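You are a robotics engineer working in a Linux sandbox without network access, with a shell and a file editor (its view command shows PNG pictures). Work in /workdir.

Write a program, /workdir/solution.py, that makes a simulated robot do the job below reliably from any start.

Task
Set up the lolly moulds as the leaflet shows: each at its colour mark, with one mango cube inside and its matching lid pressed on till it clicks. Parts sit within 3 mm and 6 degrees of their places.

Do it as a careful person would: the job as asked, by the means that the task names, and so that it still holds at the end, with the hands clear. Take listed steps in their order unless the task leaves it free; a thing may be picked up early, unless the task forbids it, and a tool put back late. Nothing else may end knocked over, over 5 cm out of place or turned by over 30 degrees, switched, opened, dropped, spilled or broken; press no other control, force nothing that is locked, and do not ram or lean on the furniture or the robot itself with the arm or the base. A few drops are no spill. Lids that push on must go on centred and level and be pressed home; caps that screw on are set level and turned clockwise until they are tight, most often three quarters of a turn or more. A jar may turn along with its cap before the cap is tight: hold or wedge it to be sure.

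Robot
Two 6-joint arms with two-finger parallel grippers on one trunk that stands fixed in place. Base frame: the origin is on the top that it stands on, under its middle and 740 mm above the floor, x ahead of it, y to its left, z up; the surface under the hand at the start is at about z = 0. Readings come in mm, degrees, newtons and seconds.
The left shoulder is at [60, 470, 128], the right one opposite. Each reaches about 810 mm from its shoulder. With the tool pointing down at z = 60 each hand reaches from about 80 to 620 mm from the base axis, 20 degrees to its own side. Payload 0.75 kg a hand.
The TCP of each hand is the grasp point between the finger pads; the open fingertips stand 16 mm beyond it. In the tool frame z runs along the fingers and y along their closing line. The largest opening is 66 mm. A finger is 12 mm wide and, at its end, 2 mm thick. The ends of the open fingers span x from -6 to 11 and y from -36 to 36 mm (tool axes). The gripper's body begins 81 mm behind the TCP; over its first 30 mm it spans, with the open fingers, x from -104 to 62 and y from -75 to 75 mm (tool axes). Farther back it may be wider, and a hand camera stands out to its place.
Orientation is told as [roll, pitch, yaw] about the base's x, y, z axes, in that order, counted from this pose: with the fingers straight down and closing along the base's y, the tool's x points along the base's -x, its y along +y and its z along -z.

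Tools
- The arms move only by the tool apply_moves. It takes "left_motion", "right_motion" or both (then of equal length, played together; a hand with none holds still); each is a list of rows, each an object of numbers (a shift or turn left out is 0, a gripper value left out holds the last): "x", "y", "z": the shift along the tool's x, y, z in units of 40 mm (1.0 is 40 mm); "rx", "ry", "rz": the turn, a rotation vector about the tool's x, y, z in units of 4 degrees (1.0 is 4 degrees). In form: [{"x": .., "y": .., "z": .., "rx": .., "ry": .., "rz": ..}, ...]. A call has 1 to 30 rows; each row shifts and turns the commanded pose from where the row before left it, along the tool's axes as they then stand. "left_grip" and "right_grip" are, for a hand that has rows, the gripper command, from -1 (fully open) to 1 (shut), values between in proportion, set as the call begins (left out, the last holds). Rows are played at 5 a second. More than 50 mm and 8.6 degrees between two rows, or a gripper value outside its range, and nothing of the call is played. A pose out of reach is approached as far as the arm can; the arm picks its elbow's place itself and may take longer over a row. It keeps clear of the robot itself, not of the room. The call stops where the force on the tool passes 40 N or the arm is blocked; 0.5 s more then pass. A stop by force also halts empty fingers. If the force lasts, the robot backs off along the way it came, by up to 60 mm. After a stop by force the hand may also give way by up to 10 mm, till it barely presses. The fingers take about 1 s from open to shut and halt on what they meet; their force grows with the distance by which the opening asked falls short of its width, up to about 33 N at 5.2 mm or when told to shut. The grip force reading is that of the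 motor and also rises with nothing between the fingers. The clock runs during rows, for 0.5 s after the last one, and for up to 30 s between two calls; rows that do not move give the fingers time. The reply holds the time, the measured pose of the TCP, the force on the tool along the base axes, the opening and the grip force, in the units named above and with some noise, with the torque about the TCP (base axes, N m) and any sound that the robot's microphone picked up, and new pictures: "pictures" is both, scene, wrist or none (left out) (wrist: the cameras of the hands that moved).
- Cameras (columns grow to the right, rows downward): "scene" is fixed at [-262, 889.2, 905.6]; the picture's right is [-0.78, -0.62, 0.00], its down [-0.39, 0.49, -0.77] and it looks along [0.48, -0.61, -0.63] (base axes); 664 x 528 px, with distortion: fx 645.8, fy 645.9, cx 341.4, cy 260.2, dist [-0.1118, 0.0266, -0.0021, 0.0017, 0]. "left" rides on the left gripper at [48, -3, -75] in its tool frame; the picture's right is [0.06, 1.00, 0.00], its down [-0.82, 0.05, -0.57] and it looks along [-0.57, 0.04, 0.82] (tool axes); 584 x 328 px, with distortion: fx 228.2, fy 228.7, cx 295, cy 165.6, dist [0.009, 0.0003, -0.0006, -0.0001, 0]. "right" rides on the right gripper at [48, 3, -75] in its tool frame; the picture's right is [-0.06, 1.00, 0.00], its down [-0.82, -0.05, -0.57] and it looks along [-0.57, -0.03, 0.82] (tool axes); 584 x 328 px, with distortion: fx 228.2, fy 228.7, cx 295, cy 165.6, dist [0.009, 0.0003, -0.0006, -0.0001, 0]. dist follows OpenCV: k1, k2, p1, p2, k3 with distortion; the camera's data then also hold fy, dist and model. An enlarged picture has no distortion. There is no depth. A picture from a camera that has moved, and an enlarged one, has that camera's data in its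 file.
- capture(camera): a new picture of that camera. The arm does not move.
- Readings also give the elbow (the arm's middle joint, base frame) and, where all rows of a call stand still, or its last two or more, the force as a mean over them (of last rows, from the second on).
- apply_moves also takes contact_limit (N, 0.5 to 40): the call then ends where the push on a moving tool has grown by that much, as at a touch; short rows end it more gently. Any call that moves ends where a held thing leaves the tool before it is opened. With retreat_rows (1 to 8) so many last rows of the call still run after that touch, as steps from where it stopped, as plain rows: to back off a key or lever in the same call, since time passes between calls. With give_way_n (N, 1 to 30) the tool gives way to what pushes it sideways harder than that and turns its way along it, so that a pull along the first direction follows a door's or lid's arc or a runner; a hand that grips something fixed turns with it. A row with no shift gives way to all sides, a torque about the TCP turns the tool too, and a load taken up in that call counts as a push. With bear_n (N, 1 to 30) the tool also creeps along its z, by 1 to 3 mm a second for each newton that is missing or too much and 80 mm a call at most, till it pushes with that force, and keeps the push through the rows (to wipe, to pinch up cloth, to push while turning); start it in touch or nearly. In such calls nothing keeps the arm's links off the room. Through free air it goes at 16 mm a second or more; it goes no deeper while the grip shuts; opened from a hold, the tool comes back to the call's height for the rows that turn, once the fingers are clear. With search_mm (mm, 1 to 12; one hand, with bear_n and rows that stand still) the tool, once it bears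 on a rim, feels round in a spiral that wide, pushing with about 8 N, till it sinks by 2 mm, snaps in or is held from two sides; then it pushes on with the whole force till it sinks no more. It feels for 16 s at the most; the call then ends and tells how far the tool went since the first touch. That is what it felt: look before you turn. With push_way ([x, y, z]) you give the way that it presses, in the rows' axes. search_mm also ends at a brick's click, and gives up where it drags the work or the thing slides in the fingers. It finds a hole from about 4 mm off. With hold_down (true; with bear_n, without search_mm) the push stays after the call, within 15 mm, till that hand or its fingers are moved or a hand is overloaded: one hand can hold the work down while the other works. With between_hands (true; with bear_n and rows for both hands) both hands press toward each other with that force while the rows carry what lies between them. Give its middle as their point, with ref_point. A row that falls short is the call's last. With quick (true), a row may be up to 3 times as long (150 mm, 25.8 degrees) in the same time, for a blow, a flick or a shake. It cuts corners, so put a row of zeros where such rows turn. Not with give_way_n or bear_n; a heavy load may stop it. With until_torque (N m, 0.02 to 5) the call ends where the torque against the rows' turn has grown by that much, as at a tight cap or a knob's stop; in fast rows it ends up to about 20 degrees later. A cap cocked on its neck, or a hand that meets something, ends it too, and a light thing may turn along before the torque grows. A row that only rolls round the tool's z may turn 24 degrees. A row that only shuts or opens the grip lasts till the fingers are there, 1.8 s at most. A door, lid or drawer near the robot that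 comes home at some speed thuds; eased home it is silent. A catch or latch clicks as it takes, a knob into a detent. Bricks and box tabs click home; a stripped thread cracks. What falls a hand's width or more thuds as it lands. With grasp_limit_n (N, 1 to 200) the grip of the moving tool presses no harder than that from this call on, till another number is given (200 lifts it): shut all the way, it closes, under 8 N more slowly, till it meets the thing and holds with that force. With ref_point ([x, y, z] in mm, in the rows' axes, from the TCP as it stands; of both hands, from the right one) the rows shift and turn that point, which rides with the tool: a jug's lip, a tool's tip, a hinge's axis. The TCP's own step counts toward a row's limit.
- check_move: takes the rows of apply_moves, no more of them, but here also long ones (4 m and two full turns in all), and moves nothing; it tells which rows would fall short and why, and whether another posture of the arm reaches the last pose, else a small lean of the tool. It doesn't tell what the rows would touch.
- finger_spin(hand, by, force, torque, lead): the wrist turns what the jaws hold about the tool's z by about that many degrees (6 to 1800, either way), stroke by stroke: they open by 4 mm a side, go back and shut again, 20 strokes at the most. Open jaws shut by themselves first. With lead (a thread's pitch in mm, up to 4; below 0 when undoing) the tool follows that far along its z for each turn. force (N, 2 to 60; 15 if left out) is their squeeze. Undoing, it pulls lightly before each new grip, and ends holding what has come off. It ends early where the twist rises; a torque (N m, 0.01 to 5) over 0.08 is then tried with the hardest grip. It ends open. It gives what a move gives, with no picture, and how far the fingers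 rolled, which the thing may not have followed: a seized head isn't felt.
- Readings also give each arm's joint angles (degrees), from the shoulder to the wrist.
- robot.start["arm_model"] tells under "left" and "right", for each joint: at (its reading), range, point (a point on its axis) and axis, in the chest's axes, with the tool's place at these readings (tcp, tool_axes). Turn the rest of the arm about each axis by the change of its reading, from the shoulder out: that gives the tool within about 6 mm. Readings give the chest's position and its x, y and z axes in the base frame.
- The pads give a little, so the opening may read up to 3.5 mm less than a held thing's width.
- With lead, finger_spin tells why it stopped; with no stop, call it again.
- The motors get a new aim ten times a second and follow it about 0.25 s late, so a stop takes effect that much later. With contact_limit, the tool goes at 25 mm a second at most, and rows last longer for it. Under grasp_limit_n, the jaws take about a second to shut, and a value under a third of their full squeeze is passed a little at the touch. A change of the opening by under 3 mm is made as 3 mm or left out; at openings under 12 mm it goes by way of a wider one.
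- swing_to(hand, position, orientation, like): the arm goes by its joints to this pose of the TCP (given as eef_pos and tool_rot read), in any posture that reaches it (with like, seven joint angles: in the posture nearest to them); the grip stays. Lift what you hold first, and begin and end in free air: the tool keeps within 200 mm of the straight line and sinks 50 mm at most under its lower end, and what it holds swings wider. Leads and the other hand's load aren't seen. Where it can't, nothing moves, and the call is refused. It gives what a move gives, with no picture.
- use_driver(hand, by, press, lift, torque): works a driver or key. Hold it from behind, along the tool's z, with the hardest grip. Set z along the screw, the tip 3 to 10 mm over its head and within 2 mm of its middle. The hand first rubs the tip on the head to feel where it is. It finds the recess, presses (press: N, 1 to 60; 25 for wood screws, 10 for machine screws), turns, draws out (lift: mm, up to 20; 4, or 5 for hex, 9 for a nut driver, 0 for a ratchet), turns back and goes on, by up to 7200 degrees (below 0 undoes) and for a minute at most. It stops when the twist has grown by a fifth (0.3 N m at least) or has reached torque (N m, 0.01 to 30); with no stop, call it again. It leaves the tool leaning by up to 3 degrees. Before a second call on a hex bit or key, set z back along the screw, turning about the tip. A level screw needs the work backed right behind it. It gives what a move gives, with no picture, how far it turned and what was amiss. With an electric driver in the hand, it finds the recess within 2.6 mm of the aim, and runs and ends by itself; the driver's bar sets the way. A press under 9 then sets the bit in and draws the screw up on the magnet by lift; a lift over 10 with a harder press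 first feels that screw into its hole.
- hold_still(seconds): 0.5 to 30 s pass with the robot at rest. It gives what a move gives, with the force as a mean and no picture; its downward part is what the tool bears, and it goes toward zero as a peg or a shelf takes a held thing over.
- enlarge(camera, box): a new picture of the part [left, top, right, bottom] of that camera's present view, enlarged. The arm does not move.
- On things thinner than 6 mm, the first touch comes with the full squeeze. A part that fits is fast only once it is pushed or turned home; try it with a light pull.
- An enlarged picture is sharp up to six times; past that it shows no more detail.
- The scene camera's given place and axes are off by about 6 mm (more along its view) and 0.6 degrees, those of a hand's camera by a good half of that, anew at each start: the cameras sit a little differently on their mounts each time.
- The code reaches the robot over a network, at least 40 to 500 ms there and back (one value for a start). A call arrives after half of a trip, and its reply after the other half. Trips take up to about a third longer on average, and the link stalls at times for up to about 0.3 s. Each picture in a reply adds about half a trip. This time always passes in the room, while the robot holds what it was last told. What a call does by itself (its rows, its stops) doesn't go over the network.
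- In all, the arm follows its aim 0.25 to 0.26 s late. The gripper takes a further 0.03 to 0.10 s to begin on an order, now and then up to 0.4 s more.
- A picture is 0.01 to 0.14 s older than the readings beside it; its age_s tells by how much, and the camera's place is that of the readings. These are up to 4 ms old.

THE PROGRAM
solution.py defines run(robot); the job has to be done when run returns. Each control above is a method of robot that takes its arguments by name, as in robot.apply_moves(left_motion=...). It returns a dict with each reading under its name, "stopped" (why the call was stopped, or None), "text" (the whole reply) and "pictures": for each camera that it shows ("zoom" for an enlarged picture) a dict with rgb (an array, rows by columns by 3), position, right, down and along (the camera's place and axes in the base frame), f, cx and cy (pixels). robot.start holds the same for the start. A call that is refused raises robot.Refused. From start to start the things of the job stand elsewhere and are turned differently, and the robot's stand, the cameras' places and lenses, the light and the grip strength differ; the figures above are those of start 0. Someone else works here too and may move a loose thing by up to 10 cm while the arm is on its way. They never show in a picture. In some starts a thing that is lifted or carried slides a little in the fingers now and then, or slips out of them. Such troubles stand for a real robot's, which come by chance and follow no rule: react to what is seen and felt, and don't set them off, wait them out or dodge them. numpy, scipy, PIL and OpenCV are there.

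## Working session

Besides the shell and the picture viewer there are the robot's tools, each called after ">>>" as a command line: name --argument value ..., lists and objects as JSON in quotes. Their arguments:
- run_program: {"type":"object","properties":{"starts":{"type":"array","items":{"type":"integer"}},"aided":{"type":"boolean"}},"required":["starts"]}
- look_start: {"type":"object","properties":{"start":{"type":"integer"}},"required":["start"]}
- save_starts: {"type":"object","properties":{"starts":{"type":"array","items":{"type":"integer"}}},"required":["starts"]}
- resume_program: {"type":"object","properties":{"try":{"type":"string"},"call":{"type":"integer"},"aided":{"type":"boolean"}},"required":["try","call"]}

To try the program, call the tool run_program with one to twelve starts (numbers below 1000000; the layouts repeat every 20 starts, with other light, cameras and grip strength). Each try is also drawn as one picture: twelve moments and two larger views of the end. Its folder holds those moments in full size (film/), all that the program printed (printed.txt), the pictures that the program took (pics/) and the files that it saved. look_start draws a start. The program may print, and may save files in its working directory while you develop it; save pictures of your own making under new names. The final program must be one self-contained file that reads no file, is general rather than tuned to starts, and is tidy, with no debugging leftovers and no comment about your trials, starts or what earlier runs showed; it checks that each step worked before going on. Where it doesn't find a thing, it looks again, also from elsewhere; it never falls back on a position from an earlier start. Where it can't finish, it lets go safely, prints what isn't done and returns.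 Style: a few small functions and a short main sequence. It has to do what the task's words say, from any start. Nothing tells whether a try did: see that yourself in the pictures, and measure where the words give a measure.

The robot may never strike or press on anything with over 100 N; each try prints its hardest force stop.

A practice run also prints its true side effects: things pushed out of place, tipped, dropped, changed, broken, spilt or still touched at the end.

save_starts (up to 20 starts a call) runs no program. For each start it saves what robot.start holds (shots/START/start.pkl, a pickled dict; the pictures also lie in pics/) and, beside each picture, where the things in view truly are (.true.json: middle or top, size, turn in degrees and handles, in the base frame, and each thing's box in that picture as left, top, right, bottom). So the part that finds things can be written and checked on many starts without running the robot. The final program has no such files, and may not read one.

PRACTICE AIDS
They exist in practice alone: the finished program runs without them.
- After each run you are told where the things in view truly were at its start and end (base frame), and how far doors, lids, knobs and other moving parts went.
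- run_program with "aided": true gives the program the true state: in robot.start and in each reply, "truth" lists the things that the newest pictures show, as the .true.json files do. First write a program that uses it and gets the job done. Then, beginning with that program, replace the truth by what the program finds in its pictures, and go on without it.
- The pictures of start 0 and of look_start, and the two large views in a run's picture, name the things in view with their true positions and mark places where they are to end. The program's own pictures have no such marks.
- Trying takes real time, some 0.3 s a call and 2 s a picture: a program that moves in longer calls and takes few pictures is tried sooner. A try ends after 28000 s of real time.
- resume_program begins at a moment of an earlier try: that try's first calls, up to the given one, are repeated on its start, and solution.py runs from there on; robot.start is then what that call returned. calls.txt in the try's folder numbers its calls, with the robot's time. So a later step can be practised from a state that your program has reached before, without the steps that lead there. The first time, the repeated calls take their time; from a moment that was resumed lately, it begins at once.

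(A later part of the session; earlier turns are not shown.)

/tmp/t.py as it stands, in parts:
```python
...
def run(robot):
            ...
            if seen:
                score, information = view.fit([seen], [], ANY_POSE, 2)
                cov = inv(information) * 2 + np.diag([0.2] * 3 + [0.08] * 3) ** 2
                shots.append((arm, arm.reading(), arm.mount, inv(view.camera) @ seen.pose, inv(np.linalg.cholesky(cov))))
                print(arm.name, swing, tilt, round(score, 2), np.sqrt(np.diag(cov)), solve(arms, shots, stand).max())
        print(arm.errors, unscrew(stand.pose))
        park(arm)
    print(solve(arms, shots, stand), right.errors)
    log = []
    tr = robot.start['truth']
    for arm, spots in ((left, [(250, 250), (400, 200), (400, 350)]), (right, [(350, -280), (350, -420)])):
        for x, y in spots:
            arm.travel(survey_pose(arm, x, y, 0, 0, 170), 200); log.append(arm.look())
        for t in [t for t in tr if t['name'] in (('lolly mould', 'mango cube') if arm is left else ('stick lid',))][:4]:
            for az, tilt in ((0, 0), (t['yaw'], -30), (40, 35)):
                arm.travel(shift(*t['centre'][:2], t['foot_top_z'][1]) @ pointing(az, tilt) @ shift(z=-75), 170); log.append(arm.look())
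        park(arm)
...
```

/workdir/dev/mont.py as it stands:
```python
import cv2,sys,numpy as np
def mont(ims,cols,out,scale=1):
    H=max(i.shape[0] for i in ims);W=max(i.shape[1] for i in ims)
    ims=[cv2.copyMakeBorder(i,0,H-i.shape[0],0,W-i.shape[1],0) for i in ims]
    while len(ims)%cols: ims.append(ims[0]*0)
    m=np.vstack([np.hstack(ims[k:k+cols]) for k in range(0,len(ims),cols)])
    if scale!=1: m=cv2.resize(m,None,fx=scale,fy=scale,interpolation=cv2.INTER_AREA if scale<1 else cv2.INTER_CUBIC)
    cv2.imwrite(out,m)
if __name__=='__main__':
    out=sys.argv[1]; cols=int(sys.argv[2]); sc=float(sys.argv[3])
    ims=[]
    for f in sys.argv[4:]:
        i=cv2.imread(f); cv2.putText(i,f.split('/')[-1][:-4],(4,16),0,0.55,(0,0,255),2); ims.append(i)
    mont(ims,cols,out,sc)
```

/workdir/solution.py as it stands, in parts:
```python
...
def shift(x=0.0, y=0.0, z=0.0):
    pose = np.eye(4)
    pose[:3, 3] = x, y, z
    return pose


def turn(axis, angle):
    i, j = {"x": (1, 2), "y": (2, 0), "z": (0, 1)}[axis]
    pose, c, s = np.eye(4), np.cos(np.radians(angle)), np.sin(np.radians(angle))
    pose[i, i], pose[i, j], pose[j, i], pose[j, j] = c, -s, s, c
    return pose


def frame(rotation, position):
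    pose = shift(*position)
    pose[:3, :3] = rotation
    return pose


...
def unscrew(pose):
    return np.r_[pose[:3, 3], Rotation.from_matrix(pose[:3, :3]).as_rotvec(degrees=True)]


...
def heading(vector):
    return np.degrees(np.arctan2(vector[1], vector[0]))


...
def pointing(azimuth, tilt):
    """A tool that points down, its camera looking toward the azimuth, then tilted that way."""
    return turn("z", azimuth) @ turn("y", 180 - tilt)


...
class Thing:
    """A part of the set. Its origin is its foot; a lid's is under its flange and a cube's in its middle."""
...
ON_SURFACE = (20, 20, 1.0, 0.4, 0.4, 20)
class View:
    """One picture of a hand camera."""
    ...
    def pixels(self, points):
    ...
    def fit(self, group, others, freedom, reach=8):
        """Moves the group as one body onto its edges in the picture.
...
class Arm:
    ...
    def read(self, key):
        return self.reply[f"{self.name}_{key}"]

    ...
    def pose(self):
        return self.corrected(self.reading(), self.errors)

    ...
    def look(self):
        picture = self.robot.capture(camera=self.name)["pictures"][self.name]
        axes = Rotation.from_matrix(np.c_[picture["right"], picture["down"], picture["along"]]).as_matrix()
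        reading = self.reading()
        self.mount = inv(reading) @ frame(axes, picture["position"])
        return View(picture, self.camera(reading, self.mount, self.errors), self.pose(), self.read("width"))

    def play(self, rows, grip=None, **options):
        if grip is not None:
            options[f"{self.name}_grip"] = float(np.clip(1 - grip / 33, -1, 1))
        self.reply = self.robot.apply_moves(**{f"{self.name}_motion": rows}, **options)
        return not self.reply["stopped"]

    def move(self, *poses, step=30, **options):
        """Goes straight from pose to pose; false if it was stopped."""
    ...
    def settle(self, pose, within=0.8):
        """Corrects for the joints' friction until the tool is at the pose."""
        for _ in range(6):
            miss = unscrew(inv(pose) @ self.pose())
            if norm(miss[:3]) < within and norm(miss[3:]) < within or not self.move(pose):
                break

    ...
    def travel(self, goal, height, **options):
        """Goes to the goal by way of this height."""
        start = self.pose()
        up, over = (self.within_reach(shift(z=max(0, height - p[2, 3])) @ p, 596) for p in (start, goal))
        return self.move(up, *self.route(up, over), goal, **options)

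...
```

View /tmp/z.png

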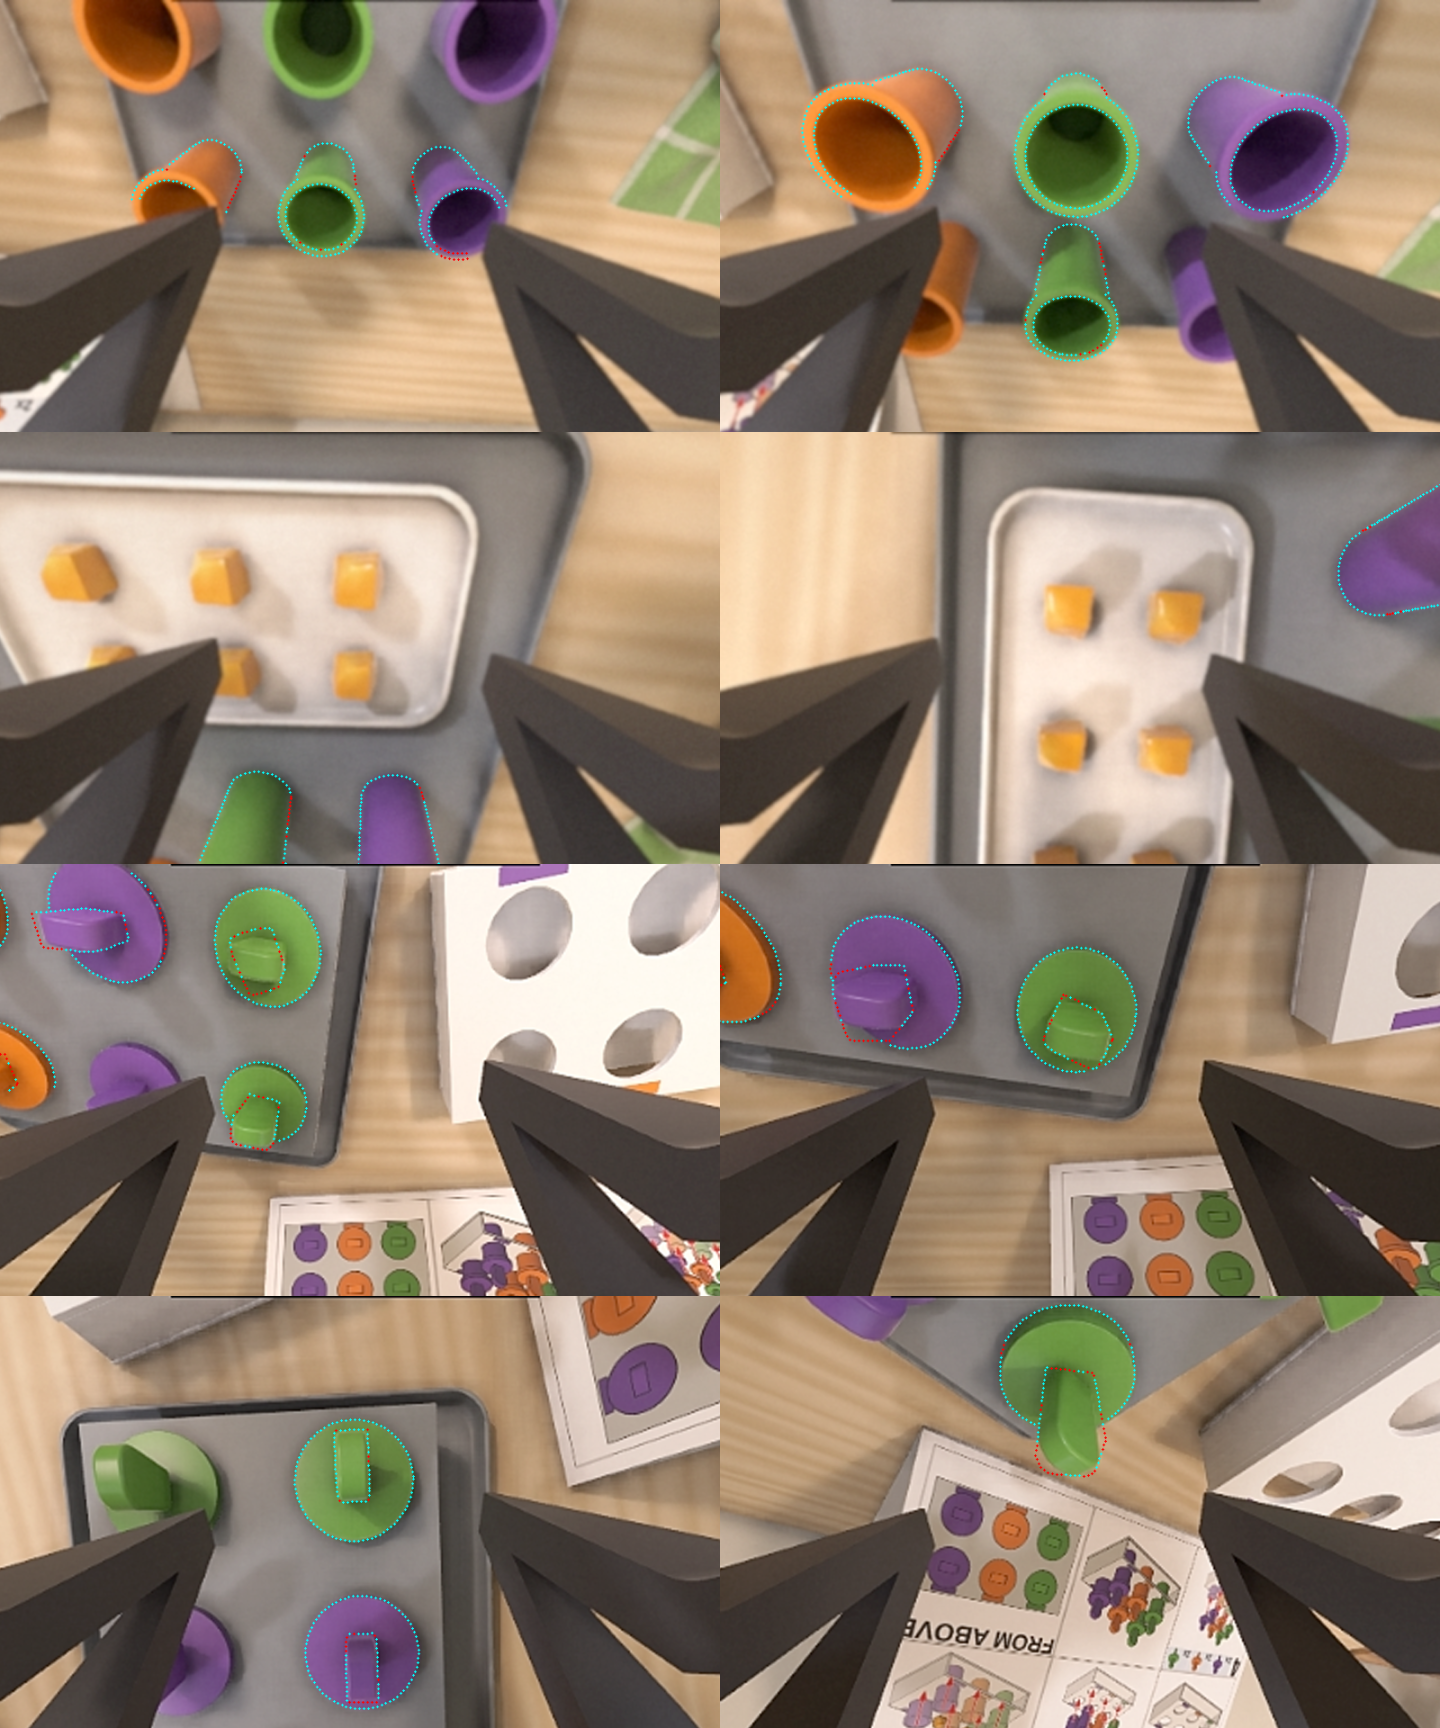

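```bash
cd /workdir; python3 - <<'E'
s=open('/tmp/t.py').read()
i=s.index("    log = []")
s=s[:i].replace("print(","(lambda *a:0)(")+'''
    tr = robot.start['truth']; sc=robot.start['pictures']['scene']
    def zoom(p):
        u=View(sc,frame(np.c_[sc['right'],sc['down'],sc['along']],sc['position']),np.eye(4),0).pixels(np.array(p,float))
        robot.enlarge(camera='scene',box=[int(u[0]-50),int(u[1]-40),int(u[0]+50),int(u[1]+40)])
    def st(a,tag): print(tag,a.pose()[:3,3],a.read('width'),a.read('gripper_force'),a.read('ft_force'),a.reply['stopped'])
    t=[t for t in tr if t['name']=='stick lid'][1]
    G=shift(*t['centre'][:2],80)@pointing(t['yaw']+180,0)
    right.travel(G@shift(z=-70),180);right.settle(G@shift(z=-70))
    v=right.look();L=Thing('lid','green',shift(*t['centre'][:2],51)@turn('z',t['yaw']));print(v.fit([L],[],(20,20,1,.4,.4,.1))[0],unscrew(L.pose))
    G[:2,3]=L.pose[:2,3];G=G@shift(x=-3)
    right.move(G@shift(z=-20));right.settle(G);st(right,'at')
    right.play([{}]*6,grip=0);st(right,'shut');right.look()
    right.move(G@shift(z=-60),step=10);st(right,'lift');right.look()
    az=heading(sc['position']-(330,-150,0))
    for a in (az,az-90):
        right.travel(shift(330,-150,290)@pointing(a,0),200);zoom((330,-150,260))
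    right.travel(G@shift(z=-60),200);right.settle(G@shift(z=-60));right.move(G@shift(z=-20));right.settle(G);right.play([{}]*6,grip=40);right.move(G@shift(z=-80));park(right)
    t=[t for t in tr if t['name']=='lolly mould'][4]
    G=shift(*t['centre'][:2],80)@pointing(0,0)
    left.travel(G@shift(z=-70),180);left.settle(G@shift(z=-70))
    v=left.look();L=Thing('mould','purple',shift(*t['centre'][:2],4));print(v.fit([L],[],ON_SURFACE)[0],unscrew(L.pose))
    G[:2,3]=L.pose[:2,3];G=G@shift(x=-3)
    left.move(G@shift(z=-20));left.settle(G);st(left,'at')
    left.play([{}]*6,grip=0);st(left,'shut');left.look()
    left.move(G@shift(z=-60),step=10);st(left,'lift');left.look()
    left.travel(shift(330,300,330)@pointing(20,0),200);zoom((330,300,300))
    left.travel(G@shift(z=-60),200);left.settle(G@shift(z=-60));left.move(G@shift(z=-20));left.settle(G);left.play([{}]*6,grip=66);left.move(G@shift(z=-80))
    t=[t for t in tr if t['name']=='mango cube'][0]
    for az,tilt in ((0,-35),(-90,0),(90,0)):
        left.travel(shift(*t['centre'][:2],20)@pointing(az,tilt)@shift(z=-60),170);robot.enlarge(camera='left',box=[190,30,400,200])
'''
open('/tmp/t2.py','w').write(s)
E
cat src/[a-d]_*.py /tmp/t2.py > solution.py
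```

```text
(no output)
```

>>> run_program --starts '[14]' --aided true

```text
start 14: the program ran to its end; ended at 250 s after 126 calls; force stops 0; side effects: none; picture: runs/006_start14/film.png
truly, at the start (base frame, mm): lolly stand middle [390.0, 37.0, 26.0], turned -95.0 degrees; lolly mould middle [383.0, 330.0, 45.0], turned -90.0 degrees; mango cube middle [250.0, 385.0, 17.0], turned -90.0 degrees; lolly mould middle [468.0, 330.0, 45.0], turned -90.0 degrees; mango cube middle [292.0, 385.0, 17.0], turned -90.0 degrees; lolly mould middle [383.0, 250.0, 45.0], turned -90.0 degrees; mango cube middle [250.0, 330.0, 17.0], turned -90.0 degrees; lolly mould middle [468.0, 250.0, 45.0], turned -90.0 degrees; mango cube middle [292.0, 330.0, 17.0], turned -90.0 degrees; lolly mould middle [383.0, 410.0, 45.0], turned -90.0 degrees; mango cube middle [250.0, 275.0, 17.0], turned -90.0 degrees; lolly mould middle [468.0, 410.0, 45.0], turned -90.0 degrees; mango cube middle [292.0, 275.0, 17.0], turned -90.0 degrees; stick lid middle [415.0, -217.0, 55.0], turned -96.0 degrees; stick lid middle [325.0, -208.0, 55.0], turned -96.0 degrees; stick lid middle [399.0, -376.0, 55.0], turned -96.0 degrees
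truly, at the end (base frame, mm): lolly stand middle [390.0, 37.0, 26.0], turned -95.0 degrees; lolly mould middle [383.0, 330.0, 45.0], turned -90.0 degrees; mango cube middle [250.0, 385.0, 17.0], turned -90.0 degrees; lolly mould middle [468.0, 330.0, 45.0], turned -90.0 degrees; mango cube middle [292.0, 385.0, 17.0], turned -90.0 degrees; lolly mould middle [383.0, 250.0, 45.0], turned -90.0 degrees; mango cube middle [250.0, 330.0, 17.0], turned -90.0 degrees; lolly mould middle [468.0, 250.0, 45.0], turned -90.0 degrees; mango cube middle [292.0, 330.0, 17.0], turned -90.0 degrees; lolly mould middle [384.0, 412.0, 45.0], turned -90.0 degrees; mango cube middle [250.0, 275.0, 17.0], turned -90.0 degrees; lolly mould middle [468.0, 410.0, 45.0], turned -90.0 degrees; mango cube middle [292.0, 275.0, 17.0], turned -90.0 degrees; stick lid middle [414.0, -217.0, 55.0], turned -95.0 degrees; stick lid middle [322.0, -208.0, 55.0], turned -95.0 degrees; stick lid middle [399.0, -376.0, 55.0], turned -95.0 degrees
0.8116883116883117 [ 323.79 -212.41   51.99    0.22    0.1   -96.  ]
at [ 324.31 -209.47   80.57] 66.0 0.1 [0.6, 1.5, 5.0] None
shut [ 324.08 -210.55   78.48] 10.8 32.9 [-2.8, -3.1, 1.9] None
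lift [ 323.04 -210.98  130.88] 10.8 32.8 [1.2, 1.9, -5.3] None
0.9945652173913043 [390.82 405.84   3.33  -0.01  -0.4    6.63]
at [393.   405.95  78.32] 66.0 0.0 [2.0, -1.6, -4.6] None
shut [393.3  406.15  78.74] 43.3 33.1 [4.6, -1.8, -0.1] None
lift [392.18 407.06 137.36] 43.3 32.7 [0.3, 0.0, -6.6] None
```

```bash
cd /workdir; R=$(ls -d runs/* | tail -1); ls $R/pics/*.png | tail -12; python3 dev/mont.py /tmp/z.png 2 1 $(ls $R/pics/*zoom.png) $(ls $R/pics/*right.png | tail -1) $(ls $R/pics/*left.png | tail -1)
```

```text
runs/006_start14/pics/071_right.png
runs/006_start14/pics/076_right.png
runs/006_start14/pics/078_right.png
runs/006_start14/pics/080_zoom.png
runs/006_start14/pics/083_zoom.png
runs/006_start14/pics/111_left.png
runs/006_start14/pics/121_left.png
runs/006_start14/pics/123_left.png
runs/006_start14/pics/125_zoom.png
runs/006_start14/pics/144_zoom.png
runs/006_start14/pics/148_zoom.png
runs/006_start14/pics/151_zoom.png
```

View /tmp/z.png

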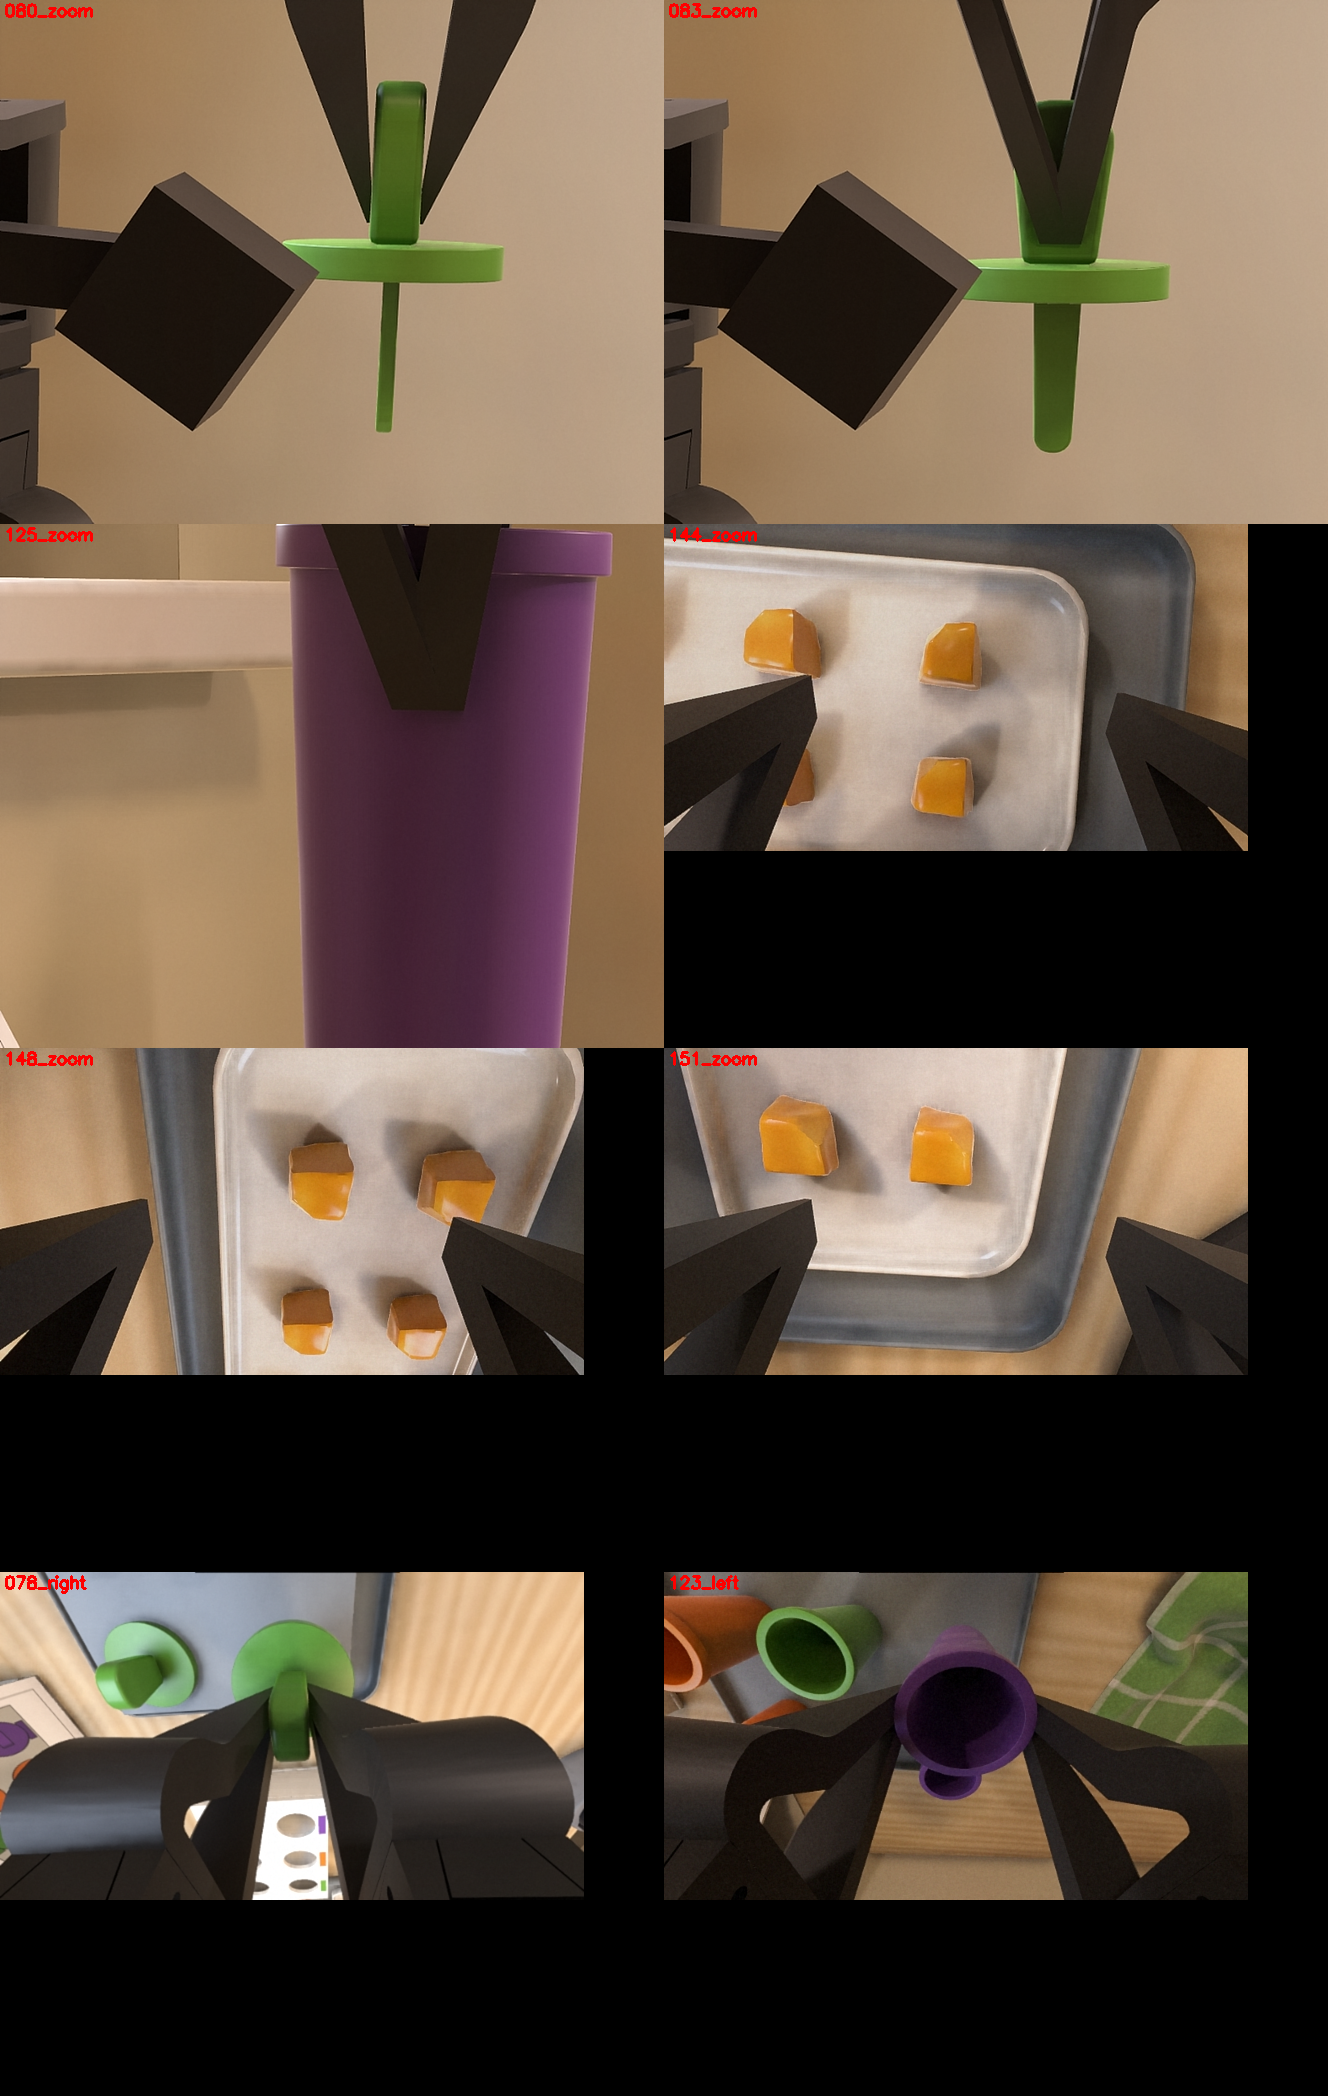

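```bash
cd /workdir; ls; ls runs; wc -l src/* dev/*; cat src/a_geom.py src/b_things.py
```

```text
dev
pics
runs
shots
solution.py
src
start0
002_start1
003_start14
004_start4
004_start7
005_start16
005_start2
006_start14
   79 src/a_geom.py
   50 src/b_things.py
  152 src/c_view.py
  104 src/d_arm.py
   14 dev/a1.py
   21 dev/a2.py
   45 dev/base.py
   37 dev/e1.py
   13 dev/kin.py
   15 dev/lib.py
   14 dev/mont.py
   94 dev/vis.py
   19 dev/vis0.py
  657 total
"""Sets up the lolly moulds in the leaflet's order: moulds, then mango cubes, then lids.

Each arm first calibrates itself on the stand. All things are then located by fitting their outlines in the
hand cameras' pictures, and each is looked at before it is taken, while it is held and after it is put down.
Lengths are in mm and angles in degrees; a pose is a 4 x 4 matrix.
"""
from itertools import product

import cv2
import numpy as np
from numpy.linalg import inv, norm
from scipy.optimize import least_squares
from scipy.spatial.transform import Rotation

COLOURS = ("green", "orange", "purple")
HOLES = [(x, y, colour) for x, colour in zip((-70, 0, 70), COLOURS) for y in (-35, 35)]
STAND_FLOOR, STAND_TOP, MOULD_HEIGHT = 4, 52, 82


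# ---------------------------------------------------------------- geometry

def shift(x=0.0, y=0.0, z=0.0):
    pose = np.eye(4)
    pose[:3, 3] = x, y, z
    return pose


def turn(axis, angle):
    i, j = {"x": (1, 2), "y": (2, 0), "z": (0, 1)}[axis]
    pose, c, s = np.eye(4), np.cos(np.radians(angle)), np.sin(np.radians(angle))
    pose[i, i], pose[i, j], pose[j, i], pose[j, j] = c, -s, s, c
    return pose


def frame(rotation, position):
    pose = shift(*position)
    pose[:3, :3] = rotation
    return pose


def screw(step):
    """The pose given by a shift and a rotation vector."""
    return frame(Rotation.from_rotvec(step[3:], degrees=True).as_matrix(), step[:3])


def unscrew(pose):
    return np.r_[pose[:3, 3], Rotation.from_matrix(pose[:3, :3]).as_rotvec(degrees=True)]


def placed(pose, points):
    return np.asarray(points, float) @ pose[:3, :3].T + pose[:3, 3]


def heading(vector):
    return np.degrees(np.arctan2(vector[1], vector[0]))


def lean(pose):
    """The angle between the pose's z axis and the vertical."""
    return np.degrees(np.arccos(np.clip(pose[2, 2], -1, 1)))


def apart(a, b):
    return norm(a[:2, 3] - b[:2, 3])


def pointing(azimuth, tilt):
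    """A tool that points down, its camera looking toward the azimuth, then tilted that way."""
    return turn("z", azimuth) @ turn("y", 180 - tilt)


def ring(radius, z, x=0, y=0):
    angles = np.radians(np.arange(0, 360, 9))
    return np.c_[x + radius * np.cos(angles), y + radius * np.sin(angles), np.full(len(angles), z)]


def box(xs, ys, zs):
    return np.array(list(product(xs, ys, zs)), float)


# ---------------------------------------------------------------- the things

class Thing:
    """A part of the set. Its origin is its foot; a lid's is under its flange and a cube's in its middle."""

    def __init__(self, kind, colour, pose):
        self.kind, self.colour, self.pose = kind, colour, pose
        self.home = None

    def __str__(self):
        return f"{self.colour} {self.kind}"

    def parts(self, eye):
        """Convex pieces with their look, in the order in which they cover each other for this eye."""
        c = self.colour
        if self.kind == "stand":
            parts = [(box((-112, 112), (-70, 70), (0, 52)), None), (box((-112, 112), (-70, 70), [52]), "white")]
            for x, y, mark in HOLES:
                parts += [(ring(21.4, 52, x, y), "dark"), (box((x - 16, x + 16), np.sign(y) * np.r_[60, 68], [52]), mark)]
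            return parts
        if self.kind == "mould":
            foot = ring(20.9, STAND_TOP - STAND_FLOOR) if self.home is not None else ring(19, 0)
            parts = [(np.r_[foot, ring(22, 76)], c), (np.r_[ring(24, 76), ring(24, 82)], c)]
            return parts + [(ring(20, 82), "dark")] * bool(eye[2] > 92)
        if self.kind == "lid":
            profile = [(9.5, 6), (12.5, 38), (10.5, 44), (7, 46)]
            handle = np.concatenate([box((-x, x), (-6, 6), [z]) for x, z in profile])
            parts = [(np.r_[ring(27, 0), ring(27, 6)], c), (handle, c)]
            return parts if eye[2] > 0 else parts[::-1]
        return [(box((-10, 10), (-9.5, 9.5), (-9.5, 9.5)), c)]

    def distance(self, points):
        """Roughly how far the points are from the thing."""
        x, y, z = np.abs(placed(inv(self.pose), points) - (0, 0, {"stand": 26, "mould": 41}.get(self.kind, 0))).T
        if self.kind == "stand":
            return np.max([x - 112, y - 70, z - 26], 0)
        if self.kind == "mould":
            return np.maximum(np.hypot(x, y) - 24, z - 41)
        if self.kind == "lid":
            return np.minimum(np.maximum(np.hypot(x, y) - 27, z - 6), np.max([x - 13, y - 6, z - 46], 0))
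        return np.max([x, y, z], 0) - 11


def finger(width, side, margin):
    """The corners of one finger in the tool frame."""
    sections = [(-1, 9, 2, 16 + margin), (-24, 26, 22, -42), (-20, 20, 22, -70)]
    return np.concatenate([box((a - margin, b + margin), side * (width / 2 + np.r_[-margin, thick + margin]), [z])
                           for a, b, thick, z in sections])
```

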